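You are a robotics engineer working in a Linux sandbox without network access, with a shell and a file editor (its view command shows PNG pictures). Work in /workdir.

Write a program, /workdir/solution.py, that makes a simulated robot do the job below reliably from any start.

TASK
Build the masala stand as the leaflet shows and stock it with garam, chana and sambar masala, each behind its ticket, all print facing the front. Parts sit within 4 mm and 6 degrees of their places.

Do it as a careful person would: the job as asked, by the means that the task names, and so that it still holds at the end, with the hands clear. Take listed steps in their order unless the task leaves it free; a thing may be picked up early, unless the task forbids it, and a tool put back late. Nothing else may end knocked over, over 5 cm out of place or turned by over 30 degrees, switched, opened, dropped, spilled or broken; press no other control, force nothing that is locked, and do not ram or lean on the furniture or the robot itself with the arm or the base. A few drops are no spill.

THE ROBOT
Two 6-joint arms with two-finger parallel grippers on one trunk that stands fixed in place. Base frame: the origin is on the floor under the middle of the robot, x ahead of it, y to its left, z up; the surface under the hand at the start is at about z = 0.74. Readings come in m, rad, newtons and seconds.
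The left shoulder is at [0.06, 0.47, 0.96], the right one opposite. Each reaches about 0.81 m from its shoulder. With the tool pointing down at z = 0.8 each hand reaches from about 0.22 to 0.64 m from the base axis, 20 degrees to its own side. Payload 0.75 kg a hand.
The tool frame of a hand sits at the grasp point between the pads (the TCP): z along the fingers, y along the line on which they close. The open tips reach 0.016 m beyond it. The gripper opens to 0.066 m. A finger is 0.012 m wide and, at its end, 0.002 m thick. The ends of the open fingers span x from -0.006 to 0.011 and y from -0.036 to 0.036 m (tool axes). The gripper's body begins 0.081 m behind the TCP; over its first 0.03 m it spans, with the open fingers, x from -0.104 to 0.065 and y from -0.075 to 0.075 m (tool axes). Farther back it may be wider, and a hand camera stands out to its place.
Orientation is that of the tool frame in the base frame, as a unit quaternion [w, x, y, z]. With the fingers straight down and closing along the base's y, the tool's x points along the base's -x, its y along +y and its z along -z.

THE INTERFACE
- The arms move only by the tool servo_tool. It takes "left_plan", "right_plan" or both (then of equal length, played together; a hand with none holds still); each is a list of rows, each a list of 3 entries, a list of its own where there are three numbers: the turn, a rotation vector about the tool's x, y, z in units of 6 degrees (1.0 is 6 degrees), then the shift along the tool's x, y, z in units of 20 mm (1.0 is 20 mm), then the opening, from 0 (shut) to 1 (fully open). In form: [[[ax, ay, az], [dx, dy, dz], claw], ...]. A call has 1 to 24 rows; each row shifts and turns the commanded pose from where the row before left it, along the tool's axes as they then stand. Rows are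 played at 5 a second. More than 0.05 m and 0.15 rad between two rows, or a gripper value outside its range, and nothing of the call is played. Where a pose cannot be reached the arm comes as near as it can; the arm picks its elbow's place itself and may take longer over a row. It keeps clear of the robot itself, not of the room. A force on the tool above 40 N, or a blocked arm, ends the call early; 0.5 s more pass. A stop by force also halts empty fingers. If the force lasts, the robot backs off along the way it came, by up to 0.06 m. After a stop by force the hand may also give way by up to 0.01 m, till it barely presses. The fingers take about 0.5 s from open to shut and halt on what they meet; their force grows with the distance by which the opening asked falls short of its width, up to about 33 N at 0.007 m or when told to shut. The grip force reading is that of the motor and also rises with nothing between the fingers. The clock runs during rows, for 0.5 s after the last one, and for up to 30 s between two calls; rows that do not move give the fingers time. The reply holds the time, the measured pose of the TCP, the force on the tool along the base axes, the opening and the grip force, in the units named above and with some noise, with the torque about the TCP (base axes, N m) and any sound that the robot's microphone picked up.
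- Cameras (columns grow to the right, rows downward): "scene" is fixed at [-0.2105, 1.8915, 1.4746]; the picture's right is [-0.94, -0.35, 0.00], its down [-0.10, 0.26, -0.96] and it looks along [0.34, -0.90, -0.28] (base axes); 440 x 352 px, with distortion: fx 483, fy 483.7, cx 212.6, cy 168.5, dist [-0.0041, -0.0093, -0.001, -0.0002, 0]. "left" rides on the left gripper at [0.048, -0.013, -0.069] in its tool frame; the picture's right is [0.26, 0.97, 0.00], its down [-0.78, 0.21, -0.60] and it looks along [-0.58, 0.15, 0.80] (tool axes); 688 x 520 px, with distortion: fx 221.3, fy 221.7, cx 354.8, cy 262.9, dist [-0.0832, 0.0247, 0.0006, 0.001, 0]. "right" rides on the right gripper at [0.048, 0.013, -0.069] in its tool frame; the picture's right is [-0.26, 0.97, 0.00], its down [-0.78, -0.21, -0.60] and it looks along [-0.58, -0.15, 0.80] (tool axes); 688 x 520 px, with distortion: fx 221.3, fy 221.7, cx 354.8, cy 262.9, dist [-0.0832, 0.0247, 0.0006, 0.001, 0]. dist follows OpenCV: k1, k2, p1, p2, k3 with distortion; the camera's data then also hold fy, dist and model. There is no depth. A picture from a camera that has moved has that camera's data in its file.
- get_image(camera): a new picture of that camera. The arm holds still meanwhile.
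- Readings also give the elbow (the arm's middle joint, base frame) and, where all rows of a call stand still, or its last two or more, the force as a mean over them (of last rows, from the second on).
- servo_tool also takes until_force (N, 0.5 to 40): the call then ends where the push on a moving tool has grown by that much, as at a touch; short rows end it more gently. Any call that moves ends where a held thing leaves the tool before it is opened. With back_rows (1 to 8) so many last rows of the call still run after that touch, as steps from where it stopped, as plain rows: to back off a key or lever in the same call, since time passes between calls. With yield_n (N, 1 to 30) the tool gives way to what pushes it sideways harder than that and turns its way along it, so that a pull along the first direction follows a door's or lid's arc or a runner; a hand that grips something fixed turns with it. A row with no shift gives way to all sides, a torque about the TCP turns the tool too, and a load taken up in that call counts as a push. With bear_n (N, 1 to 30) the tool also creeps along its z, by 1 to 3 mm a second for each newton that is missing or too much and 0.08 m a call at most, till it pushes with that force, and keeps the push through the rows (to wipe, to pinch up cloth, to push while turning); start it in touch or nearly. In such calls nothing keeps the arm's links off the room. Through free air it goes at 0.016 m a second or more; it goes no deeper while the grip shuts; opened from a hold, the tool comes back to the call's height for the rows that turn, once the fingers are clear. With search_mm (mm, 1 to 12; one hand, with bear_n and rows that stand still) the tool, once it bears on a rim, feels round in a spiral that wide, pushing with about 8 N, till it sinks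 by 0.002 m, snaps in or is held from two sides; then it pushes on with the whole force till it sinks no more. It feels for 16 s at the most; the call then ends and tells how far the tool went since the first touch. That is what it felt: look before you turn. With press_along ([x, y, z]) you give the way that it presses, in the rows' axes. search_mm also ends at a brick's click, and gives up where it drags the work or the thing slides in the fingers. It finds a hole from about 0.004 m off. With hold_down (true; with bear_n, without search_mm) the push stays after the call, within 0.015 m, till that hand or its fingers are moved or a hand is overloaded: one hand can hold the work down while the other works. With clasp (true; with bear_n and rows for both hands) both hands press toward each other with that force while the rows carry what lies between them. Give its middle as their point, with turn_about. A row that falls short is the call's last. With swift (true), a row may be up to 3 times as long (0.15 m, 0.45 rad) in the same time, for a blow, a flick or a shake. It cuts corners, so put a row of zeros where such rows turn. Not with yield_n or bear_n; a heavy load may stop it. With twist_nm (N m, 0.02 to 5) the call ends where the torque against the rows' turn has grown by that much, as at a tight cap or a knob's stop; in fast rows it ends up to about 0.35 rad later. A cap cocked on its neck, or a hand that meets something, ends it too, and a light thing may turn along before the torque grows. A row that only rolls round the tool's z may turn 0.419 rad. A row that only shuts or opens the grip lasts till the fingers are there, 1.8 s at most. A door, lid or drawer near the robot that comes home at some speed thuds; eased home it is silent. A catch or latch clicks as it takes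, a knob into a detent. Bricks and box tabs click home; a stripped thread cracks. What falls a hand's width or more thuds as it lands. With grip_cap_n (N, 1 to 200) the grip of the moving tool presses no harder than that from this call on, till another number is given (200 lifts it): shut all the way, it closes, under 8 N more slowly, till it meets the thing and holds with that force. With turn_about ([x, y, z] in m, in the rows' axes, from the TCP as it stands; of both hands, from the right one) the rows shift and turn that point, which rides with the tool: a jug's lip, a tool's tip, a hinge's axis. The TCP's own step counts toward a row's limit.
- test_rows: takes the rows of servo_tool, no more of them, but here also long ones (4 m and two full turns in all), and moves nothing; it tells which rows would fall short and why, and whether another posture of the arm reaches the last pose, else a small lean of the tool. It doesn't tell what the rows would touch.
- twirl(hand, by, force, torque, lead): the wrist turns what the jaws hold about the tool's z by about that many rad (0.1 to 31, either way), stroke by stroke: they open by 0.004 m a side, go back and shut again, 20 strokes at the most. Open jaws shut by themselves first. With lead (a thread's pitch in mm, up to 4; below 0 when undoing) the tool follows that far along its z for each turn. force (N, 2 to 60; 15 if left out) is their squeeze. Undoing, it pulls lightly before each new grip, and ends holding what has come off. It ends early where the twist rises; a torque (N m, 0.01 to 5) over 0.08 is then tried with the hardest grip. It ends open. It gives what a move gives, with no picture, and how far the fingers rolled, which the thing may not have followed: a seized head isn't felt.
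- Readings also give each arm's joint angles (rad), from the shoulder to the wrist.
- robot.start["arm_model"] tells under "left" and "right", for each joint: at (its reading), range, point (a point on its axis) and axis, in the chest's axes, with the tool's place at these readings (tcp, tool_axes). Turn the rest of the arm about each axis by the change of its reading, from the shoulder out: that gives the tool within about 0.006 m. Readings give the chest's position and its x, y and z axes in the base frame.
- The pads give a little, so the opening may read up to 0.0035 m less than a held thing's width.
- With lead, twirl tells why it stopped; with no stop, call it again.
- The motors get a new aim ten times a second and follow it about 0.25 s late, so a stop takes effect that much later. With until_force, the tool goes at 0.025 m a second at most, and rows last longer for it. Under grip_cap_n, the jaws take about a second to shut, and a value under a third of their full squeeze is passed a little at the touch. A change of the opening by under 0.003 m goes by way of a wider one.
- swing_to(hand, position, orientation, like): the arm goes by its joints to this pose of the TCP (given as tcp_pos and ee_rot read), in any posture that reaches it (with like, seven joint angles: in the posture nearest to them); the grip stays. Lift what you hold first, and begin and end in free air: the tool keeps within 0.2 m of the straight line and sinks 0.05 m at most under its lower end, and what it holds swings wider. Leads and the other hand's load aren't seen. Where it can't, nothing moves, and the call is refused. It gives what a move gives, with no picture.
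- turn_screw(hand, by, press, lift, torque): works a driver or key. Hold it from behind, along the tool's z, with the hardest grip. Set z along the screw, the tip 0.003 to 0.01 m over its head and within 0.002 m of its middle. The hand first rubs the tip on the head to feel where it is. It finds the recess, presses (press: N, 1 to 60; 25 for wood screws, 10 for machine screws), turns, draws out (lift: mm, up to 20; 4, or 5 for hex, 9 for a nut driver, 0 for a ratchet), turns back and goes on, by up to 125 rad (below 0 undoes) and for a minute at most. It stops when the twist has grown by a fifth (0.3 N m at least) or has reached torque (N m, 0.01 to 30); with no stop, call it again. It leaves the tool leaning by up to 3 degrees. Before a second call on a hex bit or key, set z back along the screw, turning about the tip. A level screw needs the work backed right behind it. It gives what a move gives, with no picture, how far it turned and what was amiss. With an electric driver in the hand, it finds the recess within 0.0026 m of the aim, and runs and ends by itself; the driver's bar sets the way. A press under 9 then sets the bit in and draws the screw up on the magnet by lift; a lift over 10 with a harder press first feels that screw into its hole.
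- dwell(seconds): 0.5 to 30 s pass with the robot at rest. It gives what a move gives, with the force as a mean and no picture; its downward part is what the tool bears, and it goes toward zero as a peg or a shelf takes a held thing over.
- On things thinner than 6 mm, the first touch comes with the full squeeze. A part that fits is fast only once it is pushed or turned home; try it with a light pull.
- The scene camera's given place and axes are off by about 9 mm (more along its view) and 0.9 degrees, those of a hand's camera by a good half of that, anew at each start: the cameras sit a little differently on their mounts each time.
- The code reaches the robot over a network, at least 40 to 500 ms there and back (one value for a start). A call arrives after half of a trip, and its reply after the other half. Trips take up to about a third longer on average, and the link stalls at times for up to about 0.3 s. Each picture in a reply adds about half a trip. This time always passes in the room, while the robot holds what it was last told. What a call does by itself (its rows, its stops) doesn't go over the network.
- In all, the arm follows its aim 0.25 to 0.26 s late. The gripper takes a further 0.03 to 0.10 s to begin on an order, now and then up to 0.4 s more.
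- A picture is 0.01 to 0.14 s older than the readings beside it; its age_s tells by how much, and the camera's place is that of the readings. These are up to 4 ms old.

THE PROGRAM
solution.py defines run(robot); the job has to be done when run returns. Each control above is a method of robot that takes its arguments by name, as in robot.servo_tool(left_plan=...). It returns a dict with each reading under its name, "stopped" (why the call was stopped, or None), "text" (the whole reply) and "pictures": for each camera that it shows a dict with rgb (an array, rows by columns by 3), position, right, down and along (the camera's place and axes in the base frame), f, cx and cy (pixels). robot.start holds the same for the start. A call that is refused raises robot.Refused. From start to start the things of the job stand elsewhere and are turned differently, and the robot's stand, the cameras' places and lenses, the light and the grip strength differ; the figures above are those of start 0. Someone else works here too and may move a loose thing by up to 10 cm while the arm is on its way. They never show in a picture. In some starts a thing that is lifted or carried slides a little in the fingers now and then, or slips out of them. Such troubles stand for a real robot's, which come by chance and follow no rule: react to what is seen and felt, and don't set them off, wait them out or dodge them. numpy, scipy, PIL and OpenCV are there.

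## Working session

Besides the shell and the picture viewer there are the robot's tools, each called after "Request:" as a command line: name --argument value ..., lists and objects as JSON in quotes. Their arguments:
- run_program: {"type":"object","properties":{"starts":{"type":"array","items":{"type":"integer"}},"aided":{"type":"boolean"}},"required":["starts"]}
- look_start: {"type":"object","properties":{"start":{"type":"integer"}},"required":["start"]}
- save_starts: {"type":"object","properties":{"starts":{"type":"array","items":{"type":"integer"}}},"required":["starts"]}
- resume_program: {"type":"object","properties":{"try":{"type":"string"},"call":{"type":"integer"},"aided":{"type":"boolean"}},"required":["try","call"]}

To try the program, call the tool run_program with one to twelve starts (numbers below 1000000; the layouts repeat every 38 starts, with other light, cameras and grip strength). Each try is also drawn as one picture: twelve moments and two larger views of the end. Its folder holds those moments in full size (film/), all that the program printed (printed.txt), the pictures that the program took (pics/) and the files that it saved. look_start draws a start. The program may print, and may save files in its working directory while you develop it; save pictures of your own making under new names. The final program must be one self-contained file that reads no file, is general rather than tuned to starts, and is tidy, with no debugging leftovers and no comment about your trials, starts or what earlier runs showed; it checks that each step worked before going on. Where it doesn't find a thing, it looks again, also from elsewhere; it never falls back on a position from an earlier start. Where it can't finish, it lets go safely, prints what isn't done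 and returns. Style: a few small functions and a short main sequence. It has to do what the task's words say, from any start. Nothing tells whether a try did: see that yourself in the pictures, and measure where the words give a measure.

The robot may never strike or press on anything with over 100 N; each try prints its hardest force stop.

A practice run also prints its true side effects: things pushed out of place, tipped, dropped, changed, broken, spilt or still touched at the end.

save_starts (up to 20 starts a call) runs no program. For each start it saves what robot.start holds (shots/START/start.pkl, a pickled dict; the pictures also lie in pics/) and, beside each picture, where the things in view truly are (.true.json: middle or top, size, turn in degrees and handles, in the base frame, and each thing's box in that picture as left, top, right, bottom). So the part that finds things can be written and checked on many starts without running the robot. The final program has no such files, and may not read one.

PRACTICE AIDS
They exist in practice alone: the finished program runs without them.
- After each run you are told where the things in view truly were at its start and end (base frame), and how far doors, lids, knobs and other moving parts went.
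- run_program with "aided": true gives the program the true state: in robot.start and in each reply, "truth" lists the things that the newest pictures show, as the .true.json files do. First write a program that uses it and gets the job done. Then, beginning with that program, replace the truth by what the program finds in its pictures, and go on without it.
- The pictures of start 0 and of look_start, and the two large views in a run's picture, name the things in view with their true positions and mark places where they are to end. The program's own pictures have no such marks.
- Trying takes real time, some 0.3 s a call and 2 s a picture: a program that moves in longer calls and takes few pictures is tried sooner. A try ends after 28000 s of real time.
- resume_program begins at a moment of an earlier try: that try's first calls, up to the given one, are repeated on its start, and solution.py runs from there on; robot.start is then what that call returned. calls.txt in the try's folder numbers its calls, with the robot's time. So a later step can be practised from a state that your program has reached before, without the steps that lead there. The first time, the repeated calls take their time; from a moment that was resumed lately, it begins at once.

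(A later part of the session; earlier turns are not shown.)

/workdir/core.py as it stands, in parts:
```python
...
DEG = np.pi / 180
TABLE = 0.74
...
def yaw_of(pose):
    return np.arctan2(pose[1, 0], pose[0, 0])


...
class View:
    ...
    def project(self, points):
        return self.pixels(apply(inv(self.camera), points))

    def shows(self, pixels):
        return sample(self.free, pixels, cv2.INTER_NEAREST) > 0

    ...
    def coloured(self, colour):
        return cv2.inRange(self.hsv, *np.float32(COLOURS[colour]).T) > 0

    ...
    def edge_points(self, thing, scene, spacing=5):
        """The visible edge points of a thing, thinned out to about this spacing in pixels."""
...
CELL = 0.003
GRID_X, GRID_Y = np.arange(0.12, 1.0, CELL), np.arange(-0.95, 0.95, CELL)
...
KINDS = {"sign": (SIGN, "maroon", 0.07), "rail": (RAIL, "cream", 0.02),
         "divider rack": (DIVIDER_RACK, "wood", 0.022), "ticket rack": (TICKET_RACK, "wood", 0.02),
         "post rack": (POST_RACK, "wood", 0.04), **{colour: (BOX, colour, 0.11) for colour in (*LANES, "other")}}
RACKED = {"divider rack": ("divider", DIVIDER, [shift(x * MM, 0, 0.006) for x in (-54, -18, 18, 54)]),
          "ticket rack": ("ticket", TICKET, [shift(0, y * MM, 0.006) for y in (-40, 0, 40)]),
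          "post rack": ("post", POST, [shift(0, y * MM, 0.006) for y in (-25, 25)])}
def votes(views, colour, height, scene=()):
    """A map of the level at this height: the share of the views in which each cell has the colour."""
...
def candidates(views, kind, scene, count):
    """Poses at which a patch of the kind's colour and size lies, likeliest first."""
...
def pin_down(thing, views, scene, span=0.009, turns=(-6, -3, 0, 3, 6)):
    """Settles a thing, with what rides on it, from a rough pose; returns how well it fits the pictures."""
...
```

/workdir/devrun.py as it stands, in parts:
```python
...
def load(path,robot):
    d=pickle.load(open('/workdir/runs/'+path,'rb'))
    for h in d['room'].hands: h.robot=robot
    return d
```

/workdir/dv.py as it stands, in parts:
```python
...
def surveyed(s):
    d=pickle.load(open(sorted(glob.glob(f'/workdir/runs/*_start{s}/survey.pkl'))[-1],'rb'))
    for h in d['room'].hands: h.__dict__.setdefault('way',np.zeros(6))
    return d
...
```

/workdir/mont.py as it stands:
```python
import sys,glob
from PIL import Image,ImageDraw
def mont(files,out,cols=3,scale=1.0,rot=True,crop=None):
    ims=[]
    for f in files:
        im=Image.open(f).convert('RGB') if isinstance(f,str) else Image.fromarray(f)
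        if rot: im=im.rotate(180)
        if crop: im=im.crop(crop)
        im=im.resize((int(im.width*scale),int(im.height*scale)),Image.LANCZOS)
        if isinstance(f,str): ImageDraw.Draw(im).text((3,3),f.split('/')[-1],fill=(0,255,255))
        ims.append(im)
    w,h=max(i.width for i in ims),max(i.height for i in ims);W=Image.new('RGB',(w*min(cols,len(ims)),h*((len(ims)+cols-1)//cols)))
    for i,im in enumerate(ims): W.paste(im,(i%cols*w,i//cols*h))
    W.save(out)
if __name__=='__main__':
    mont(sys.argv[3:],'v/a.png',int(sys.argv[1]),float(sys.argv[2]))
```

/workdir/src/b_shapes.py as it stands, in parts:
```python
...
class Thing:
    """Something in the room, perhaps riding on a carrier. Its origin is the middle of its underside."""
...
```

View /workdir/start0/pics/000_scene.png

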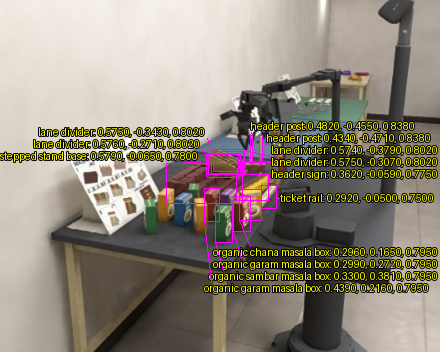

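```bash
cd /workdir && ls v | head -80; ls runs | tr '\n' ' '; cat t15.py t16.py fake.py; python -c "
import json;d=json.load(open('shots/0/pics/000_left.true.json'));print(json.dumps(d)[:2500])"
```

```text
a.png
b.png
002_start1 004_start0 005_start15 006_start15 007_start15 008_start15 009_start0 009_start1 009_start11 009_start20 009_start3 009_start7 010_start0 010_start11 010_start2 010_start20 011_start11 012_start11 013_start11 014_start11 015_start11 016_start11 017_start0 017_start1 017_start10 017_start12 017_start2 017_start3 017_start4 017_start5 017_start6 017_start7 017_start8 017_start9 from dv import *
ims=[]
for s in (11,20):
    d=pickle.load(open(f'runs/010_start{s}/survey.pkl','rb'));room,views=d['room'],d['views']
    c=votes(views,'table',0);im=np.dstack([votes(views,'paper',0.01),c,votes(views,'paper',0.12)]);im=np.uint8(im*255).copy()
    for t in room.things:
        o=(apply(t.pose,t.shape.corners)[:,1::-1]-(GRID_Y[0],GRID_X[0]))/CELL
        cv2.polylines(im,[cv2.convexHull(o.round().astype(np.int32))],True,(255,255,0))
    ims.append(im)
mont(ims,'v/a.png',1,1.6)
from dv import *
import collections
ims=[]
for s in range(13):
    d=surveyed(s);ims.append(chart(d['room'].things,s))
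    if len(d['room'].things)<26: print(s,collections.Counter(t.name for t in d['room'].things))
mont(ims,'v/a.png',3,1,False)
from dv import *
class Fake:
    class Refused(Exception): pass
    def __init__(s,start=0):
        s.start=pickle.load(open(f'/workdir/shots/{start}/start.pkl','rb'));s.T={};s.w={'left':.066,'right':.066};s.rows=0
        for h in s.w:
            T=shift(*s.start[h+'_tcp_pos']);T[:3,:3]=Rotation.from_quat(np.roll(s.start[h+'_ee_rot'],-1)).as_matrix();s.T[h]=T
    def servo_tool(s,**k):
        for h in s.w:
            for a,d,g in k.get(h+'_plan',[]):
                assert np.linalg.norm(a)*6*DEG<=.15 and np.linalg.norm(d)*.02<=.05 and 0<=g<=1
                s.T[h]=s.T[h]@from_vector(np.r_[np.array(d)*.02,np.array(a)*6*DEG]);s.w[h]=g*.066;s.rows+=1
        r={'stopped':None}
        for h in s.w: r.update({h+'_tcp_pos':s.T[h][:3,3],h+'_ee_rot':np.roll(Rotation.from_matrix(s.T[h][:3,:3]).as_quat(),1),h+'_grip_width':s.w[h],h+'_wrist_force':[0,0,0]})
        return r
if __name__=='__main__':
    r=Fake();room=Room(r)
    for h in room.hands[::-1]: room.travel(h,room.stance(h,*WALL_VIEW))
    for h in room.hands:
        for st in SURVEY:
            q=room.stance(h,*st);t=time.time();n=r.rows;room.travel(h,q);print(h.name,h.within_limits(q),q.round(2).tolist(),r.rows-n,round(time.time()-t,2))
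    Hand.look=lambda s:print(s.name,s.pose[:3,3].round(2).tolist(),s.q.round(2).tolist(),r.rows)
    for p in ((.55,0,.78),(.72,-.24,.78)):
      for h in room.hands: base_views(room,h,np.array(p))
{"time_s": 0.0, "things": [{"name": "stepped stand base", "centre": [0.579, -0.065, 0.78], "size": [0.32, 0.244, 0.08], "yaw": -92.0, "tilt": 0, "foot_top_z": [0.74, 0.82], "box": [155, 167, 359, 344]}, {"name": "lane divider", "centre": [0.576, -0.271, 0.802], "size": [0.006, 0.17, 0.112], "yaw": -91.0, "tilt": 0, "foot_top_z": [0.746, 0.858], "box": [127, 189, 157, 295]}, {"name": "lane divider", "centre": [0.575, -0.307, 0.802], "size": [0.006, 0.17, 0.112], "yaw": -91.0, "tilt": 0, "foot_top_z": [0.746, 0.858], "box": [105, 183, 119, 191]}, {"name": "lane divider", "centre": [0.575, -0.343, 0.802], "size": [0.006, 0.17, 0.112], "yaw": -91.0, "tilt": 0, "foot_top_z": [0.746, 0.858], "box": [81, 177, 96, 184]}, {"name": "lane divider", "centre": [0.574, -0.379, 0.802], "size": [0.006, 0.17, 0.112], "yaw": -91.0, "tilt": 0, "foot_top_z": [0.746, 0.858], "box": [50, 169, 69, 176]}, {"name": "header post", "centre": [0.434, -0.471, 0.838], "size": [0.014, 0.014, 0.185], "yaw": -72.0, "tilt": 0, "foot_top_z": [0.746, 0.931], "box": [-156, 64, -116, 90]}, {"name": "header post", "centre": [0.482, -0.455, 0.838], "size": [0.014, 0.014, 0.185], "yaw": -72.0, "tilt": 0, "foot_top_z": [0.746, 0.931], "box": [-138, 125, -30, 157]}, {"name": "header sign", "centre": [0.362, -0.059, 0.775], "size": [0.306, 0.024, 0.07], "yaw": -101.0, "tilt": 0, "foot_top_z": [0.74, 0.81], "box": [105, 58, 371, 210]}, {"name": "ticket rail", "centre": [0.292, -0.05, 0.75], "size": [0.312, 0.024, 0.02], "yaw": -90.0, "tilt": 0, "foot_top_z": [0.74, 0.76], "box": [136, 17, 404, 133]}, {"name": "price ticket",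 "centre": [0.34, -0.275, 0.767], "size": [0.06, 0.004, 0.042], "yaw": -86.0, "tilt": 0, "foot_top_z": [0.746, 0.788], "box": [12, 39, 109, 75]}, {"name": "price ticket", "centre": [0.379, -0.273, 0.767], "size": [0.06, 0.004, 0.042], "yaw": -86.0, "tilt": 0, "foot_top_z": [0.746, 0.788], "box": [53, 96, 135, 116]}, {"name": "price ticket", "centre": [0.3, -0.278, 0.767], "size": [0.06, 0.004, 0.042], "yaw": -86.0, "tilt": 0, "foot_top_z": [0.746, 0.788], "box": [-61, -53, 99, 27]}, {"name": "organic chana masala box", "centre": [0.296, 0.165, 0.795], "size": [0.08, 0.038, 0.11], "yaw": -133.0, "tilt": 0, "foot_top_z": [0.74, 0.85], "box": [412, 90, 495, 189]}, {"name": "organic garam masala box", "centre": [0.299, 0.272, 0.795], "size": [0.08, 0.038, 0.11], "yaw": -89.0, "tilt": 0, "foot_top_z": [0.74, 0.85], "box": [487, 139, 597, 207]}, {"name": "organic sambar masala box", "ce
```

Request:
run_program --starts '[11,13,14,15,16,17,18,19,20,21,22,23]' --aided true

```text
start 11: the program ran to its end; ended at 149 s after 66 calls; force stops 0; side effects: none; picture: runs/018_start11/film.png
truly, at the start (base frame, m): stepped stand base middle [0.565, -0.009, 0.78], turned 85.0 degrees; lane divider middle [0.571, -0.215, 0.802], turned -91.0 degrees; lane divider middle [0.57, -0.251, 0.802], turned -91.0 degrees; lane divider middle [0.57, -0.287, 0.802], turned -91.0 degrees; lane divider middle [0.569, -0.323, 0.802], turned -91.0 degrees; header post middle [0.516, -0.442, 0.838], turned -93.0 degrees; header post middle [0.566, -0.445, 0.838], turned -93.0 degrees; header sign middle [0.394, -0.052, 0.775], turned -92.0 degrees; ticket rail middle [0.326, -0.016, 0.75], turned -90.0 degrees; price ticket middle [0.383, -0.284, 0.767],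 turned -82.0 degrees; price ticket middle [0.423, -0.279, 0.767], turned -82.0 degrees; price ticket middle [0.343, -0.29, 0.767], turned -82.0 degrees; organic chana masala box middle [0.341, 0.215, 0.795], turned -32.0 degrees; organic garam masala box middle [0.322, 0.382, 0.795], turned 102.0 degrees; organic sambar masala box middle [0.602, 0.485, 0.795], turned 177.0 degrees; organic garam masala box middle [0.483, 0.255, 0.795], turned -89.0 degrees
truly, at the end (base frame, m): stepped stand base middle [0.565, -0.009, 0.78], turned 85.0 degrees; lane divider middle [0.571, -0.215, 0.802], turned -91.0 degrees; lane divider middle [0.57, -0.251, 0.802], turned -91.0 degrees; lane divider middle [0.57, -0.287, 0.802], turned -91.0 degrees; lane divider middle [0.569, -0.323, 0.802], turned -91.0 degrees; header post middle [0.516, -0.442, 0.838], turned -93.0 degrees; header post middle [0.566, -0.445, 0.838], turned -93.0 degrees; header sign middle [0.394, -0.052, 0.775], turned -92.0 degrees; ticket rail middle [0.326, -0.016, 0.75], turned -90.0 degrees; price ticket middle [0.383, -0.284, 0.767], turned -82.0 degrees; price ticket middle [0.423, -0.279, 0.767], turned -82.0 degrees; price ticket middle [0.343, -0.29, 0.767], turned -82.0 degrees; organic chana masala box middle [0.341, 0.215, 0.795], turned -32.0 degrees; organic garam masala box middle [0.322, 0.382, 0.795], turned 102.0 degrees; organic sambar masala box middle [0.602, 0.485, 0.795], turned 177.0 degrees; organic garam masala box middle [0.483, 0.255, 0.795], turned -89.0 degrees
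24 26 gauge [0.5 2. ] 6.9 mrad, worst 0.6 mm 222

start 13: the program ran to its end; ended at 155 s after 67 calls; force stops 0; side effects: none; picture: runs/018_start13/film.png
truly, at the start (base frame, m): stepped stand base middle [0.507, 0.022, 0.78], turned -88.0 degrees; lane divider middle [0.525, -0.179, 0.802], turned -91.0 degrees; lane divider middle [0.524, -0.215, 0.802], turned -91.0 degrees; lane divider middle [0.523, -0.251, 0.802], turned -91.0 degrees; lane divider middle [0.522, -0.287, 0.802], turned -91.0 degrees; header post middle [0.603, -0.375, 0.838], turned -87.0 degrees; header post middle [0.653, -0.372, 0.838], turned -87.0 degrees; header sign middle [0.348, 0.05, 0.775], turned -90.0 degrees; ticket rail middle [0.292, 0.023, 0.75], turned -89.0 degrees; price ticket middle [0.339, -0.242, 0.767], turned -88.0 degrees; price ticket middle [0.379, -0.241, 0.767], turned -88.0 degrees; price ticket middle [0.299, -0.244, 0.767], turned -88.0 degrees; organic chana masala box middle [0.3, 0.323, 0.795], turned 129.0 degrees; organic garam masala box middle [0.428, 0.559, 0.795], turned 60.0 degrees; organic sambar masala box middle [0.342, 0.451, 0.795], turned -77.0 degrees; organic garam masala box middle [0.453, 0.266, 0.795], turned -84.0 degrees
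truly, at the end (base frame, m): stepped stand base middle [0.507, 0.022, 0.78], turned -88.0 degrees; lane divider middle [0.525, -0.179, 0.802], turned -91.0 degrees; lane divider middle [0.524, -0.215, 0.802], turned -91.0 degrees; lane divider middle [0.523, -0.251, 0.802], turned -91.0 degrees; lane divider middle [0.522, -0.287, 0.802], turned -91.0 degrees; header post middle [0.603, -0.375, 0.838], turned -87.0 degrees; header post middle [0.653, -0.372, 0.838], turned -87.0 degrees; header sign middle [0.348, 0.05, 0.775], turned -90.0 degrees; ticket rail middle [0.292, 0.023, 0.75], turned -89.0 degrees; price ticket middle [0.339, -0.242, 0.767], turned -88.0 degrees; price ticket middle [0.379, -0.241, 0.767], turned -88.0 degrees; price ticket middle [0.299, -0.244, 0.767], turned -88.0 degrees; organic chana masala box middle [0.3, 0.323, 0.795], turned 129.0 degrees; organic garam masala box middle [0.428, 0.559, 0.795], turned 60.0 degrees; organic sambar masala box middle [0.342, 0.451, 0.795], turned -77.0 degrees; organic garam masala box middle [0.453, 0.266, 0.795], turned -84.0 degrees
24 23 gauge [ 12.2 -11.2] 20.4 mrad, worst 135.3 mm 242

start 14: the program ran to its end; ended at 144 s after 65 calls; force stops 0; side effects: none; picture: runs/018_start14/film.png
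truly, at the start (base frame, m): stepped stand base middle [0.629, 0.08, 0.78], turned -3.0 degrees; lane divider middle [0.621, -0.084, 0.802], turned -91.0 degrees; lane divider middle [0.62, -0.12, 0.802], turned -91.0 degrees; lane divider middle [0.62, -0.156, 0.802], turned -91.0 degrees; lane divider middle [0.619, -0.192, 0.802], turned -91.0 degrees; header post middle [0.529, -0.35, 0.838], turned -71.0 degrees; header post middle [0.576, -0.333, 0.838], turned -71.0 degrees; header sign middle [0.419, 0.05, 0.775], turned -93.0 degrees; ticket rail middle [0.339, 0.056, 0.75], turned -84.0 degrees; price ticket middle [0.369, -0.173, 0.767], turned -97.0 degrees; price ticket middle [0.408, -0.178, 0.767], turned -97.0 degrees; price ticket middle [0.329, -0.168, 0.767], turned -97.0 degrees; organic chana masala box middle [0.365, 0.312, 0.795], turned 91.0 degrees; organic garam masala box middle [0.398, 0.583, 0.795], turned 141.0 degrees; organic sambar masala box middle [0.403, 0.456, 0.795], turned -120.0 degrees; organic garam masala box middle [0.65, 0.516, 0.795], turned 171.0 degrees
truly, at the end (base frame, m): stepped stand base middle [0.629, 0.08, 0.78], turned -3.0 degrees; lane divider middle [0.621, -0.084, 0.802], turned -91.0 degrees; lane divider middle [0.62, -0.12, 0.802], turned -91.0 degrees; lane divider middle [0.62, -0.156, 0.802], turned -91.0 degrees; lane divider middle [0.619, -0.192, 0.802], turned -91.0 degrees; header sign middle [0.419, 0.05, 0.775], turned -93.0 degrees; ticket rail middle [0.339, 0.056, 0.75], turned -84.0 degrees; price ticket middle [0.369, -0.173, 0.767], turned -97.0 degrees; price ticket middle [0.408, -0.178, 0.767], turned -97.0 degrees; price ticket middle [0.329, -0.168, 0.767], turned -97.0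 degrees; organic chana masala box middle [0.365, 0.312, 0.795], turned 91.0 degrees; organic garam masala box middle [0.398, 0.583, 0.795], turned 141.0 degrees; organic sambar masala box middle [0.403, 0.456, 0.795], turned -120.0 degrees; organic garam masala box middle [0.65, 0.516, 0.795], turned 171.0 degrees; organic chana masala box middle [0.553, 0.58, 0.795], turned 78.0 degrees; organic sambar masala box middle [0.489, 0.435, 0.795], turned -88.0 degrees
24 26 gauge [-1.7 -0.8] -1.0 mrad, worst 1.4 mm 222

start 15: the program ran to its end; ended at 134 s after 65 calls; force stops 0; side effects: none; picture: runs/018_start15/film.png
truly, at the start (base frame, m): stepped stand base middle [0.504, -0.009, 0.78], turned -90.0 degrees; lane divider middle [0.547, -0.241, 0.802], turned -91.0 degrees; lane divider middle [0.546, -0.277, 0.802], turned -91.0 degrees; lane divider middle [0.546, -0.313, 0.802], turned -91.0 degrees; lane divider middle [0.546, -0.349, 0.802], turned -91.0 degrees; header post middle [0.416, -0.435, 0.838], turned -107.0 degrees; header post middle [0.464, -0.45, 0.838], turned -107.0 degrees; header sign middle [0.348, 0.0, 0.775], turned -90.0 degrees; ticket rail middle [0.284, -0.003, 0.75], turned -85.0 degrees; price ticket middle [0.342, -0.287, 0.767], turned -83.0 degrees; price ticket middle [0.381, -0.282, 0.767], turned -83.0 degrees; price ticket middle [0.302, -0.292, 0.767], turned -83.0 degrees; organic chana masala box middle [0.293, 0.243, 0.795], turned -105.0 degrees; organic garam masala box middle [0.309, 0.38, 0.795], turned -170.0 degrees; organic sambar masala box middle [0.413, 0.386, 0.795], turned -17.0 degrees; organic garam masala box middle [0.447, 0.219, 0.795], turned -114.0 degrees
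truly, at the end (base frame, m): stepped stand base middle [0.504, -0.009, 0.78], turned -90.0 degrees; lane divider middle [0.547, -0.241, 0.802], turned -91.0 degrees; lane divider middle [0.546, -0.277, 0.802], turned -91.0 degrees; lane divider middle [0.546, -0.313, 0.802], turned -91.0 degrees; lane divider middle [0.546, -0.349, 0.802], turned -91.0 degrees; header post middle [0.416, -0.435, 0.838], turned -107.0 degrees; header post middle [0.464, -0.45, 0.838], turned -107.0 degrees; header sign middle [0.348, 0.0, 0.775], turned -90.0 degrees; ticket rail middle [0.284, -0.003, 0.75], turned -85.0 degrees; price ticket middle [0.342, -0.287, 0.767], turned -83.0 degrees; price ticket middle [0.381, -0.282, 0.767], turned -83.0 degrees; price ticket middle [0.302, -0.292, 0.767], turned -83.0 degrees; organic chana masala box middle [0.293, 0.243, 0.795], turned -105.0 degrees; organic garam masala box middle [0.309, 0.38, 0.795], turned -170.0 degrees; organic sambar masala box middle [0.413, 0.386, 0.795], turned -17.0 degrees; organic garam masala box middle [0.447, 0.219, 0.795], turned -114.0 degrees
24 22 gauge [-6.7 14.4] -28.1 mrad, worst 103.5 mm 216

start 16: the program ran to its end; ended at 154 s after 64 calls; force stops 0; side effects: none; picture: runs/018_start16/film.png
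truly, at the start (base frame, m): stepped stand base middle [0.574, -0.061, 0.78], turned -93.0 degrees; lane divider middle [0.541, -0.263, 0.802], turned -92.0 degrees; lane divider middle [0.54, -0.299, 0.802], turned -92.0 degrees; lane divider middle [0.539, -0.335, 0.802], turned -92.0 degrees; lane divider middle [0.538, -0.371, 0.802], turned -92.0 degrees; header post middle [0.609, -0.462, 0.838], turned -110.0 degrees; header post middle [0.656, -0.479, 0.838], turned -110.0 degrees; header sign middle [0.371, -0.077, 0.775], turned -83.0 degrees; ticket rail middle [0.286, -0.018, 0.75], turned -89.0 degrees; price ticket middle [0.338, -0.291, 0.767], turned -86.0 degrees; price ticket middle [0.378, -0.288, 0.767], turned -86.0 degrees; price ticket middle [0.298, -0.294, 0.767], turned -86.0 degrees; organic chana masala box middle [0.515, 0.192, 0.795], turned 4.0 degrees; organic garam masala box middle [0.292, 0.211, 0.795], turned -73.0 degrees; organic sambar masala box middle [0.325, 0.317, 0.795], turned -81.0 degrees; organic garam masala box middle [0.398, 0.446, 0.795], turned 8.0 degrees
truly, at the end (base frame, m): stepped stand base middle [0.574, -0.061, 0.78], turned -93.0 degrees; lane divider middle [0.541, -0.263, 0.802], turned -92.0 degrees; lane divider middle [0.54, -0.299, 0.802], turned -92.0 degrees; lane divider middle [0.539, -0.335, 0.802], turned -92.0 degrees; lane divider middle [0.538, -0.371, 0.802], turned -92.0 degrees; header post middle [0.609, -0.462, 0.838], turned -110.0 degrees; header post middle [0.656, -0.479, 0.838], turned -110.0 degrees; header sign middle [0.371, -0.077, 0.775], turned -83.0 degrees; ticket rail middle [0.286, -0.018, 0.75], turned -89.0 degrees; price ticket middle [0.338, -0.291, 0.767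], turned -86.0 degrees; price ticket middle [0.378, -0.288, 0.767], turned -86.0 degrees; organic chana masala box middle [0.515, 0.192, 0.795], turned 4.0 degrees; organic garam masala box middle [0.292, 0.211, 0.795], turned -73.0 degrees; organic sambar masala box middle [0.325, 0.317, 0.795], turned -81.0 degrees; organic garam masala box middle [0.398, 0.446, 0.795], turned 8.0 degrees; organic chana masala box middle [0.4, 0.326, 0.795], turned 79.0 degrees
24 26 gauge [3.3 3.9] 4.2 mrad, worst 0.7 mm 223

start 17: the program ran to its end; ended at 169 s after 64 calls; force stops 0; side effects: none; picture: runs/018_start17/film.png
truly, at the start (base frame, m): stepped stand base middle [0.624, -0.038, 0.78], turned 178.0 degrees; lane divider middle [0.667, -0.216, 0.802], turned -93.0 degrees; lane divider middle [0.665, -0.252, 0.802], turned -93.0 degrees; lane divider middle [0.663, -0.288, 0.802], turned -93.0 degrees; lane divider middle [0.662, -0.324, 0.802], turned -93.0 degrees; header post middle [0.454, -0.366, 0.838], turned -99.0 degrees; header post middle [0.503, -0.374, 0.838], turned -99.0 degrees; header sign middle [0.411, 0.012, 0.775], turned -91.0 degrees; ticket rail middle [0.353, -0.016, 0.75], turned -89.0 degrees; price ticket middle [0.428, -0.26, 0.767], turned -86.0 degrees; price ticket middle [0.468, -0.257, 0.767], turned -86.0 degrees; price ticket middle [0.388, -0.263, 0.767], turned -86.0 degrees; organic chana masala box middle [0.339, 0.196, 0.795], turned 3.0 degrees; organic garam masala box middle [0.334, 0.292, 0.795], turned -97.0 degrees; organic sambar masala box middle [0.359, 0.494, 0.795], turned -139.0 degrees; organic garam masala box middle [0.481, 0.148, 0.795], turned 50.0 degrees
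truly, at the end (base frame, m): stepped stand base middle [0.624, -0.038, 0.78], turned 178.0 degrees; lane divider middle [0.667, -0.216, 0.802], turned -93.0 degrees; lane divider middle [0.665, -0.252, 0.802], turned -93.0 degrees; lane divider middle [0.663, -0.288, 0.802], turned -93.0 degrees; lane divider middle [0.662, -0.324, 0.802], turned -93.0 degrees; header post middle [0.454, -0.366, 0.838], turned -99.0 degrees; header post middle [0.503, -0.374, 0.838], turned -99.0 degrees; header sign middle [0.411, 0.012, 0.775], turned -91.0 degrees; ticket rail middle [0.353, -0.016, 0.75], turned -89.0 degrees; price ticket middle [0.428, -0.26, 0.767], turned -86.0 degrees; price ticket middle [0.468, -0.257, 0.767], turned -86.0 degrees; price ticket middle [0.388, -0.263, 0.767], turned -86.0 degrees; organic chana masala box middle [0.339, 0.196, 0.795], turned 3.0 degrees; organic garam masala box middle [0.334, 0.292, 0.795], turned -97.0 degrees; organic sambar masala box middle [0.359, 0.494, 0.795], turned -139.0 degrees; organic garam masala box middle [0.481, 0.148, 0.795], turned 50.0 degrees
24 26 gauge [-7.8 -3.4] -2.9 mrad, worst 1.0 mm 243

start 18: the program ran to its end; ended at 166 s after 66 calls; force stops 0; side effects: none; picture: runs/018_start18/film.png
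truly, at the start (base frame, m): stepped stand base middle [0.576, -0.077, 0.78], turned -176.0 degrees; lane divider middle [0.506, -0.252, 0.802], turned -90.0 degrees; lane divider middle [0.506, -0.288, 0.802], turned -90.0 degrees; lane divider middle [0.506, -0.324, 0.802], turned -90.0 degrees; lane divider middle [0.506, -0.36, 0.802], turned -90.0 degrees; header post middle [0.488, -0.47, 0.838], turned -106.0 degrees; header post middle [0.536, -0.484, 0.838], turned -106.0 degrees; header sign middle [0.345, -0.083, 0.775], turned -89.0 degrees; ticket rail middle [0.299, -0.077, 0.75], turned -90.0 degrees; price ticket middle [0.322, -0.309, 0.767], turned -80.0 degrees; price ticket middle [0.361, -0.302, 0.767], turned -80.0 degrees; price ticket middle [0.282, -0.316, 0.767], turned -80.0 degrees; organic chana masala box middle [0.376, 0.117, 0.795], turned 172.0 degrees; organic garam masala box middle [0.297, 0.294, 0.795], turned -73.0 degrees; organic sambar masala box middle [0.635, 0.356, 0.795], turned -19.0 degrees; organic garam masala box middle [0.529, 0.138, 0.795], turned -68.0 degrees
truly, at the end (base frame, m): stepped stand base middle [0.576, -0.077, 0.78], turned -176.0 degrees; lane divider middle [0.506, -0.252, 0.802], turned -90.0 degrees; lane divider middle [0.506, -0.288, 0.802], turned -90.0 degrees; lane divider middle [0.506, -0.324, 0.802], turned -90.0 degrees; lane divider middle [0.506, -0.36, 0.802], turned -90.0 degrees; header post middle [0.488, -0.47, 0.838], turned -106.0 degrees; header post middle [0.536, -0.484, 0.838], turned -106.0 degrees; header sign middle [0.345, -0.083, 0.775], turned -89.0 degrees; ticket rail middle [0.299, -0.077, 0.75], turned -90.0 degrees; price ticket middle [0.322, -0.309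, 0.767], turned -80.0 degrees; price ticket middle [0.361, -0.302, 0.767], turned -80.0 degrees; price ticket middle [0.282, -0.316, 0.767], turned -80.0 degrees; organic chana masala box middle [0.376, 0.117, 0.795], turned 172.0 degrees; organic garam masala box middle [0.297, 0.294, 0.795], turned -73.0 degrees; organic sambar masala box middle [0.635, 0.356, 0.795], turned -19.0 degrees; organic garam masala box middle [0.529, 0.138, 0.795], turned -68.0 degrees
24 26 gauge [-6.9  0.7] 2.3 mrad, worst 1.0 mm 252

start 19: the program ran to its end; ended at 133 s after 66 calls; force stops 0; side effects: none; picture: runs/018_start19/film.png
truly, at the start (base frame, m): stepped stand base middle [0.518, 0.095, 0.78], turned -91.0 degrees; lane divider middle [0.604, -0.125, 0.802], turned -97.0 degrees; lane divider middle [0.599, -0.161, 0.802], turned -97.0 degrees; lane divider middle [0.595, -0.197, 0.802], turned -97.0 degrees; lane divider middle [0.59, -0.232, 0.802], turned -97.0 degrees; header post middle [0.513, -0.31, 0.838], turned -90.0 degrees; header post middle [0.563, -0.31, 0.838], turned -90.0 degrees; header sign middle [0.349, 0.099, 0.775], turned -93.0 degrees; ticket rail middle [0.288, 0.078, 0.75], turned -90.0 degrees; price ticket middle [0.367, -0.208, 0.767], turned -69.0 degrees; price ticket middle [0.404, -0.194, 0.767], turned -69.0 degrees; price ticket middle [0.33, -0.222, 0.767], turned -69.0 degrees; organic chana masala box middle [0.299, 0.319, 0.795], turned 51.0 degrees; organic garam masala box middle [0.581, 0.567, 0.795], turned -145.0 degrees; organic sambar masala box middle [0.358, 0.468, 0.795], turned -137.0 degrees; organic garam masala box middle [0.454, 0.42, 0.795], turned 68.0 degrees
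truly, at the end (base frame, m): stepped stand base middle [0.518, 0.095, 0.78], turned -91.0 degrees; lane divider middle [0.604, -0.125, 0.802], turned -97.0 degrees; lane divider middle [0.599, -0.161, 0.802], turned -97.0 degrees; lane divider middle [0.595, -0.197, 0.802], turned -97.0 degrees; lane divider middle [0.59, -0.232, 0.802], turned -97.0 degrees; header post middle [0.513, -0.31, 0.838], turned -90.0 degrees; header post middle [0.563, -0.31, 0.838], turned -90.0 degrees; header sign middle [0.349, 0.099, 0.775], turned -93.0 degrees; ticket rail middle [0.288, 0.078, 0.75], turned -90.0 degrees; price ticket middle [0.367, -0.208, 0.767], turned -69.0 degrees; price ticket middle [0.404, -0.194, 0.767], turned -69.0 degrees; price ticket middle [0.33, -0.222, 0.767], turned -69.0 degrees; organic chana masala box middle [0.299, 0.319, 0.795], turned 51.0 degrees; organic garam masala box middle [0.581, 0.567, 0.795], turned -145.0 degrees; organic sambar masala box middle [0.358, 0.468, 0.795], turned -137.0 degrees; organic garam masala box middle [0.454, 0.42, 0.795], turned 68.0 degrees
24 26 gauge [ 0.  -1.1] -4.0 mrad, worst 1.1 mm 220

start 20: the program ran to its end; ended at 142 s after 62 calls; force stops 0; side effects: none; picture: runs/018_start20/film.png
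truly, at the start (base frame, m): stepped stand base middle [0.722, -0.238, 0.78], turned -179.0 degrees; lane divider middle [0.572, -0.428, 0.802], turned -88.0 degrees; lane divider middle [0.573, -0.464, 0.802], turned -88.0 degrees; lane divider middle [0.574, -0.5, 0.802], turned -88.0 degrees; lane divider middle [0.575, -0.536, 0.802], turned -88.0 degrees; header post middle [0.508, -0.639, 0.838], turned -51.0 degrees; header post middle [0.547, -0.607, 0.838], turned -51.0 degrees; header sign middle [0.416, -0.165, 0.775], turned 65.0 degrees; ticket rail middle [0.305, -0.169, 0.75], turned 92.0 degrees; price ticket middle [0.377, -0.408, 0.767], turned -68.0 degrees; price ticket middle [0.414, -0.393, 0.767], turned -68.0 degrees; price ticket middle [0.34, -0.423, 0.767], turned -68.0 degrees; organic chana masala box middle [0.348, 0.096, 0.795], turned 50.0 degrees; organic garam masala box middle [0.358, 0.242, 0.795], turned -112.0 degrees; organic sambar masala box middle [0.507, 0.072, 0.795], turned 166.0 degrees; organic garam masala box middle [0.467, 0.165, 0.795], turned -169.0 degrees
truly, at the end (base frame, m): stepped stand base middle [0.722, -0.238, 0.78], turned -179.0 degrees; lane divider middle [0.572, -0.428, 0.802], turned -88.0 degrees; lane divider middle [0.573, -0.464, 0.802], turned -88.0 degrees; lane divider middle [0.574, -0.5, 0.802], turned -88.0 degrees; lane divider middle [0.575, -0.536, 0.802], turned -88.0 degrees; header post middle [0.508, -0.639, 0.838], turned -51.0 degrees; header post middle [0.547, -0.607, 0.838], turned -51.0 degrees; header sign middle [0.416, -0.165, 0.775], turned 65.0 degrees; ticket rail middle [0.305, -0.169, 0.75], turned 92.0 degrees; price ticket middle [0.377, -0.408, 0.767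], turned -68.0 degrees; price ticket middle [0.414, -0.393, 0.767], turned -68.0 degrees; price ticket middle [0.34, -0.423, 0.767], turned -68.0 degrees; organic chana masala box middle [0.348, 0.096, 0.795], turned 50.0 degrees; organic garam masala box middle [0.358, 0.242, 0.795], turned -112.0 degrees; organic sambar masala box middle [0.507, 0.072, 0.795], turned 166.0 degrees; organic garam masala box middle [0.467, 0.165, 0.795], turned -169.0 degrees
22 26 gauge [-0.1  0.3] 3.0 mrad, worst 0.7 mm 212

start 21: the program ran to its end; ended at 139 s after 67 calls; force stops 0; side effects: none; picture: runs/018_start21/film.png
truly, at the start (base frame, m): stepped stand base middle [0.517, -0.008, 0.78], turned -90.0 degrees; lane divider middle [0.535, -0.223, 0.802], turned -89.0 degrees; lane divider middle [0.536, -0.259, 0.802], turned -89.0 degrees; lane divider middle [0.537, -0.295, 0.802], turned -89.0 degrees; lane divider middle [0.538, -0.331, 0.802], turned -89.0 degrees; header post middle [0.429, -0.424, 0.838], turned -101.0 degrees; header post middle [0.478, -0.434, 0.838], turned -101.0 degrees; header sign middle [0.351, 0.009, 0.775], turned -90.0 degrees; ticket rail middle [0.289, 0.035, 0.75], turned -83.0 degrees; price ticket middle [0.346, -0.297, 0.767], turned -99.0 degrees; price ticket middle [0.385, -0.303, 0.767], turned -99.0 degrees; price ticket middle [0.306, -0.291, 0.767], turned -99.0 degrees; organic chana masala box middle [0.282, 0.254, 0.795], turned -95.0 degrees; organic garam masala box middle [0.312, 0.508, 0.795], turned 41.0 degrees; organic sambar masala box middle [0.365, 0.364, 0.795], turned -84.0 degrees; organic garam masala box middle [0.453, 0.255, 0.795], turned -108.0 degrees
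truly, at the end (base frame, m): stepped stand base middle [0.517, -0.008, 0.78], turned -90.0 degrees; lane divider middle [0.535, -0.223, 0.802], turned -89.0 degrees; lane divider middle [0.536, -0.259, 0.802], turned -89.0 degrees; lane divider middle [0.537, -0.295, 0.802], turned -89.0 degrees; lane divider middle [0.538, -0.331, 0.802], turned -89.0 degrees; header post middle [0.429, -0.424, 0.838], turned -101.0 degrees; header post middle [0.478, -0.434, 0.838], turned -101.0 degrees; header sign middle [0.351, 0.009, 0.775], turned -90.0 degrees; ticket rail middle [0.289, 0.035, 0.75], turned -83.0 degrees; price ticket middle [0.346, -0.297, 0.767], turned -99.0 degrees; price ticket middle [0.385, -0.303, 0.767], turned -99.0 degrees; price ticket middle [0.306, -0.291, 0.767], turned -99.0 degrees; organic chana masala box middle [0.282, 0.254, 0.795], turned -95.0 degrees; organic garam masala box middle [0.312, 0.508, 0.795], turned 41.0 degrees; organic sambar masala box middle [0.365, 0.364, 0.795], turned -84.0 degrees; organic garam masala box middle [0.453, 0.255, 0.795], turned -108.0 degrees
24 22 gauge [-8.6 23.6] -35.2 mrad, worst 118.9 mm 213

start 22: the program ran to its end; ended at 138 s after 66 calls; force stops 0; side effects: none; picture: runs/018_start22/film.png
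truly, at the start (base frame, m): stepped stand base middle [0.538, 0.08, 0.78], turned -90.0 degrees; lane divider middle [0.549, -0.127, 0.802], turned -83.0 degrees; lane divider middle [0.553, -0.162, 0.802], turned -83.0 degrees; lane divider middle [0.558, -0.198, 0.802], turned -83.0 degrees; lane divider middle [0.562, -0.234, 0.802], turned -83.0 degrees; header post middle [0.481, -0.341, 0.838], turned -61.0 degrees; header post middle [0.524, -0.316, 0.838], turned -61.0 degrees; header sign middle [0.354, 0.076, 0.775], turned -92.0 degrees; ticket rail middle [0.29, 0.146, 0.75], turned -93.0 degrees; price ticket middle [0.363, -0.168, 0.767], turned -90.0 degrees; price ticket middle [0.403, -0.167, 0.767], turned -90.0 degrees; price ticket middle [0.323, -0.168, 0.767], turned -90.0 degrees; organic chana masala box middle [0.298, 0.373, 0.795], turned 153.0 degrees; organic garam masala box middle [0.285, 0.507, 0.795], turned -91.0 degrees; organic sambar masala box middle [0.423, 0.568, 0.795], turned 114.0 degrees; organic garam masala box middle [0.46, 0.295, 0.795], turned -172.0 degrees
truly, at the end (base frame, m): stepped stand base middle [0.538, 0.08, 0.78], turned -90.0 degrees; lane divider middle [0.549, -0.127, 0.802], turned -83.0 degrees; lane divider middle [0.553, -0.162, 0.802], turned -83.0 degrees; lane divider middle [0.558, -0.198, 0.802], turned -83.0 degrees; lane divider middle [0.562, -0.234, 0.802], turned -83.0 degrees; header post middle [0.481, -0.341, 0.838], turned -61.0 degrees; header post middle [0.524, -0.316, 0.838], turned -61.0 degrees; header sign middle [0.354, 0.076, 0.775], turned -92.0 degrees; ticket rail middle [0.29, 0.146, 0.75], turned -93.0 degrees; price ticket middle [0.363, -0.168, 0.767], turned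 -90.0 degrees; price ticket middle [0.403, -0.167, 0.767], turned -90.0 degrees; price ticket middle [0.323, -0.168, 0.767], turned -90.0 degrees; organic chana masala box middle [0.298, 0.373, 0.795], turned 153.0 degrees; organic garam masala box middle [0.285, 0.507, 0.795], turned -91.0 degrees; organic sambar masala box middle [0.423, 0.568, 0.795], turned 114.0 degrees; organic garam masala box middle [0.46, 0.295, 0.795], turned -172.0 degrees
24 26 gauge [4.  1.4] 4.0 mrad, worst 1.0 mm 229

start 23: the program ran to its end; ended at 138 s after 67 calls; force stops 0; side effects: none; picture: runs/018_start23/film.png
truly, at the start (base frame, m): stepped stand base middle [0.577, 0.149, 0.78], turned -87.0 degrees; lane divider middle [0.563, -0.068, 0.802], turned -85.0 degrees; lane divider middle [0.565, -0.104, 0.802], turned -85.0 degrees; lane divider middle [0.568, -0.14, 0.802], turned -85.0 degrees; lane divider middle [0.571, -0.176, 0.802], turned -85.0 degrees; header post middle [0.651, -0.247, 0.838], turned -88.0 degrees; header post middle [0.701, -0.246, 0.838], turned -88.0 degrees; header sign middle [0.396, 0.181, 0.775], turned 90.0 degrees; ticket rail middle [0.35, 0.201, 0.75], turned -88.0 degrees; price ticket middle [0.381, -0.101, 0.767], turned -78.0 degrees; price ticket middle [0.42, -0.093, 0.767], turned -78.0 degrees; price ticket middle [0.342, -0.11, 0.767], turned -78.0 degrees; organic chana masala box middle [0.348, 0.417, 0.795], turned 60.0 degrees; organic garam masala box middle [0.358, 0.537, 0.795], turned -92.0 degrees; organic sambar masala box middle [0.441, 0.539, 0.795], turned 92.0 degrees; organic garam masala box middle [0.507, 0.399, 0.795], turned -118.0 degrees
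truly, at the end (base frame, m): stepped stand base middle [0.577, 0.149, 0.78], turned -87.0 degrees; lane divider middle [0.563, -0.068, 0.802], turned -85.0 degrees; lane divider middle [0.565, -0.104, 0.802], turned -85.0 degrees; lane divider middle [0.568, -0.14, 0.802], turned -85.0 degrees; lane divider middle [0.571, -0.176, 0.802], turned -85.0 degrees; header post middle [0.651, -0.247, 0.838], turned -88.0 degrees; header post middle [0.701, -0.246, 0.838], turned -88.0 degrees; header sign middle [0.396, 0.181, 0.775], turned 90.0 degrees; ticket rail middle [0.35, 0.201, 0.75], turned -88.0 degrees; price ticket middle [0.381, -0.101, 0.767], turned -78.0 degrees; price ticket middle [0.42, -0.093, 0.767], turned -78.0 degrees; price ticket middle [0.342, -0.11, 0.767], turned -78.0 degrees; organic chana masala box middle [0.348, 0.417, 0.795], turned 60.0 degrees; organic garam masala box middle [0.358, 0.537, 0.795], turned -92.0 degrees; organic sambar masala box middle [0.441, 0.539, 0.795], turned 92.0 degrees; organic garam masala box middle [0.507, 0.399, 0.795], turned -118.0 degrees
24 26 gauge [-0.5  1.5] 1.2 mrad, worst 1.0 mm 222
```

```bash
cd /workdir
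cat > t17.py <<'E'
from dv import *
import collections
for s in (5,7,13,15,21):
    d=surveyed(s);room,views=d['room'],d['views']
    c=collections.Counter(t.name for t in room.things)
    want={'other':2,'garam':3,'chana':3,'sambar':3,'sign':1,'rail':1,'divider rack':1,'ticket rack':1,'post rack':1}
    for kind,n in want.items():
        if c[kind]<n:
            print(s,kind,c[kind])
            scene=room.things
            for pose in candidates(views,kind,scene,3):
                group = [Thing(kind, KINDS[kind][0], pose)]
                if kind in RACKED:
                    name, shape, seats = RACKED[kind]
                    group += [Thing(name, shape, seat, group[0]) for seat in seats]
                share = pin_down(group[0], views, scene + group, 0.018 if kind in RACKED else 0.009)
                print('   ',pose[:2,3]*1e3,round(yaw_of(pose)/DEG),'->',group[0].pose[:2,3]*1e3,round(yaw_of(group[0].pose)/DEG),round(share,2),[len(v.edge_points(group[0],scene)[0]) for v in views])
E
python t17.py
```

```text
5 garam 2
    [687. 358.] 84 -> [685.6 367.3] 78 0.41 [0, 5, 38, 37, 0, 0, 0, 30, 0, 24, 0, 6, 0, 0, 53, 47, 23, 17, 0, 16, 13, 27, 31, 35]
    [687. 322.] 30 -> [688.4 327.1] 24 0.36 [0, 16, 29, 42, 0, 0, 0, 35, 0, 31, 0, 9, 0, 0, 64, 60, 26, 30, 0, 24, 20, 30, 37, 40]
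    [699. 391.] 54 -> [703.  382.5] 55 0.38 [0, 1, 28, 22, 13, 0, 5, 22, 0, 28, 0, 6, 0, 0, 45, 36, 12, 8, 0, 22, 7, 29, 37, 43]
7 garam 2
    [303. 472.] 78 -> [298.6 475.2] 79 0.73 [36, 0, 0, 0, 45, 49, 55, 0, 0, 0, 0, 0, 0, 0, 0, 0, 0, 0, 0, 0, 0, 0, 0, 0]
    [420. 265.] 54 -> [418.3 264.3] 61 0.22 [34, 34, 45, 0, 5, 36, 1, 47, 0, 1, 0, 0, 0, 0, 0, 0, 0, 10, 30, 59, 21, 41, 39, 11]
    [297. 436.] 78 -> [292.1 438.3] 80 0.35 [32, 0, 0, 0, 53, 43, 52, 0, 0, 0, 0, 0, 0, 0, 0, 0, 0, 0, 0, 0, 0, 0, 0, 0]
7 post rack 0
    [ 615. -380.] 114 -> [ 623.  -384.8] 108 0.36 [15, 0, 5, 0, 0, 0, 0, 25, 0, 51, 58, 23, 11, 7, 0, 0, 0, 2, 0, 0, 0, 17, 18, 0]
    [ 582. -392.] 6 -> [ 600.6 -371.4] 2 0.42 [13, 0, 6, 0, 0, 0, 0, 25, 0, 52, 52, 29, 21, 3, 0, 0, 0, 2, 0, 0, 0, 21, 12, 0]
    [ 651. -386.] 54 -> [ 636.5 -378.4] 49 0.35 [7, 0, 6, 0, 0, 0, 0, 22, 0, 37, 57, 11, 10, 8, 0, 0, 0, 0, 0, 0, 0, 31, 17, 0]
13 post rack 0
    [ 621. -359.] 114 -> [ 631.7 -378.4] 107 0.4 [8, 0, 3, 0, 0, 0, 0, 0, 0, 50, 56, 25, 1, 0, 0, 0, 0, 0, 5, 0, 0, 14, 37, 0]
    [ 585. -353.] 6 -> [ 601.7 -349.7] 11 0.38 [6, 0, 0, 0, 0, 0, 0, 0, 0, 31, 51, 30, 15, 0, 0, 0, 0, 0, 0, 0, 0, 1, 24, 0]
    [ 597. -386.] 174 -> [ 606.2 -399.3] -179 0.36 [13, 0, 8, 0, 0, 0, 0, 0, 0, 49, 58, 38, 3, 0, 0, 0, 4, 5, 0, 0, 0, 3, 33, 0]
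15 ticket rack 0
    [ 363. -275.] 6 -> [ 364.7 -292.3] 8 0.33 [40, 0, 7, 0, 17, 0, 0, 55, 32, 29, 0, 32, 42, 52, 47, 16, 40, 29, 0, 0, 0, 8, 17, 0]
    [ 327. -278.] 12 -> [ 340.2 -295.4] 7 0.3 [34, 0, 0, 0, 16, 0, 0, 58, 33, 0, 0, 15, 37, 53, 46, 22, 39, 25, 0, 0, 0, 0, 0, 0]
    [ 348. -242.] 96 -> [ 348.7 -262.7] 97 0.45 [42, 0, 8, 0, 18, 0, 0, 61, 46, 25, 0, 31, 50, 61, 53, 34, 43, 24, 0, 0, 0, 15, 19, 16]
21 ticket rack 0
    [ 363. -293.] 174 -> [ 362.4 -309.1] 172 0.28 [43, 0, 11, 0, 13, 0, 0, 58, 32, 24, 0, 31, 52, 63, 38, 34, 39, 24, 0, 0, 0, 6, 14, 0]
    [ 330. -281.] 174 -> [ 338.2 -299.5] 172 0.31 [44, 0, 7, 0, 13, 0, 0, 59, 36, 22, 0, 31, 62, 63, 39, 33, 39, 21, 0, 0, 0, 0, 5, 0]
    [ 357. -257.] 84 -> [ 354.2 -275.9] 82 0.45 [47, 0, 13, 0, 17, 0, 0, 60, 44, 22, 0, 34, 55, 63, 44, 38, 43, 23, 0, 0, 0, 13, 17, 0]
```

```bash
cd /workdir && cat > t18.py <<'E'
from dv import *
ims=[]
for s,col,h,(x,y) in ((5,'garam',.11,(.7,.36)),(7,'garam',.11,(.3,.47)),(7,'wood',.04,(.61,-.4)),(13,'wood',.04,(.62,-.37)),(15,'wood',.02,(.34,-.28)),(21,'wood',.02,(.34,-.29))):
    d=surveyed(s);room,views=d['room'],d['views']
    c=votes(views,col,h,room.things);i,j=int((x-GRID_X[0])/CELL),int((y-GRID_Y[0])/CELL)
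    a=np.uint8(c[max(i-50,0):i+50,j-50:j+50]*255);ims.append(cv2.resize(np.dstack([a]*3),(300,300),interpolation=cv2.INTER_NEAREST))
    p=np.array([x,y,TABLE+h])
    best=sorted([v for v in views if v.shows(v.project(p[None]))[0]],key=lambda v:np.linalg.norm(v.camera[:3,3]-p))[:2]
    for v in best:
        u=v.project(p[None])[0].astype(int).clip(75,(688-75,520-75));m=v.rgb.copy();mm=v.coloured(col)
        m[mm^ndimage.binary_erosion(mm)]=(0,255,255)
        ims.append(cv2.resize(m[u[1]-75:u[1]+75,u[0]-75:u[0]+75],(300,300),interpolation=cv2.INTER_CUBIC))
mont(ims,'v/a.png',6,0.85,False)
E
python t18.py
```

```text
(no output)
```

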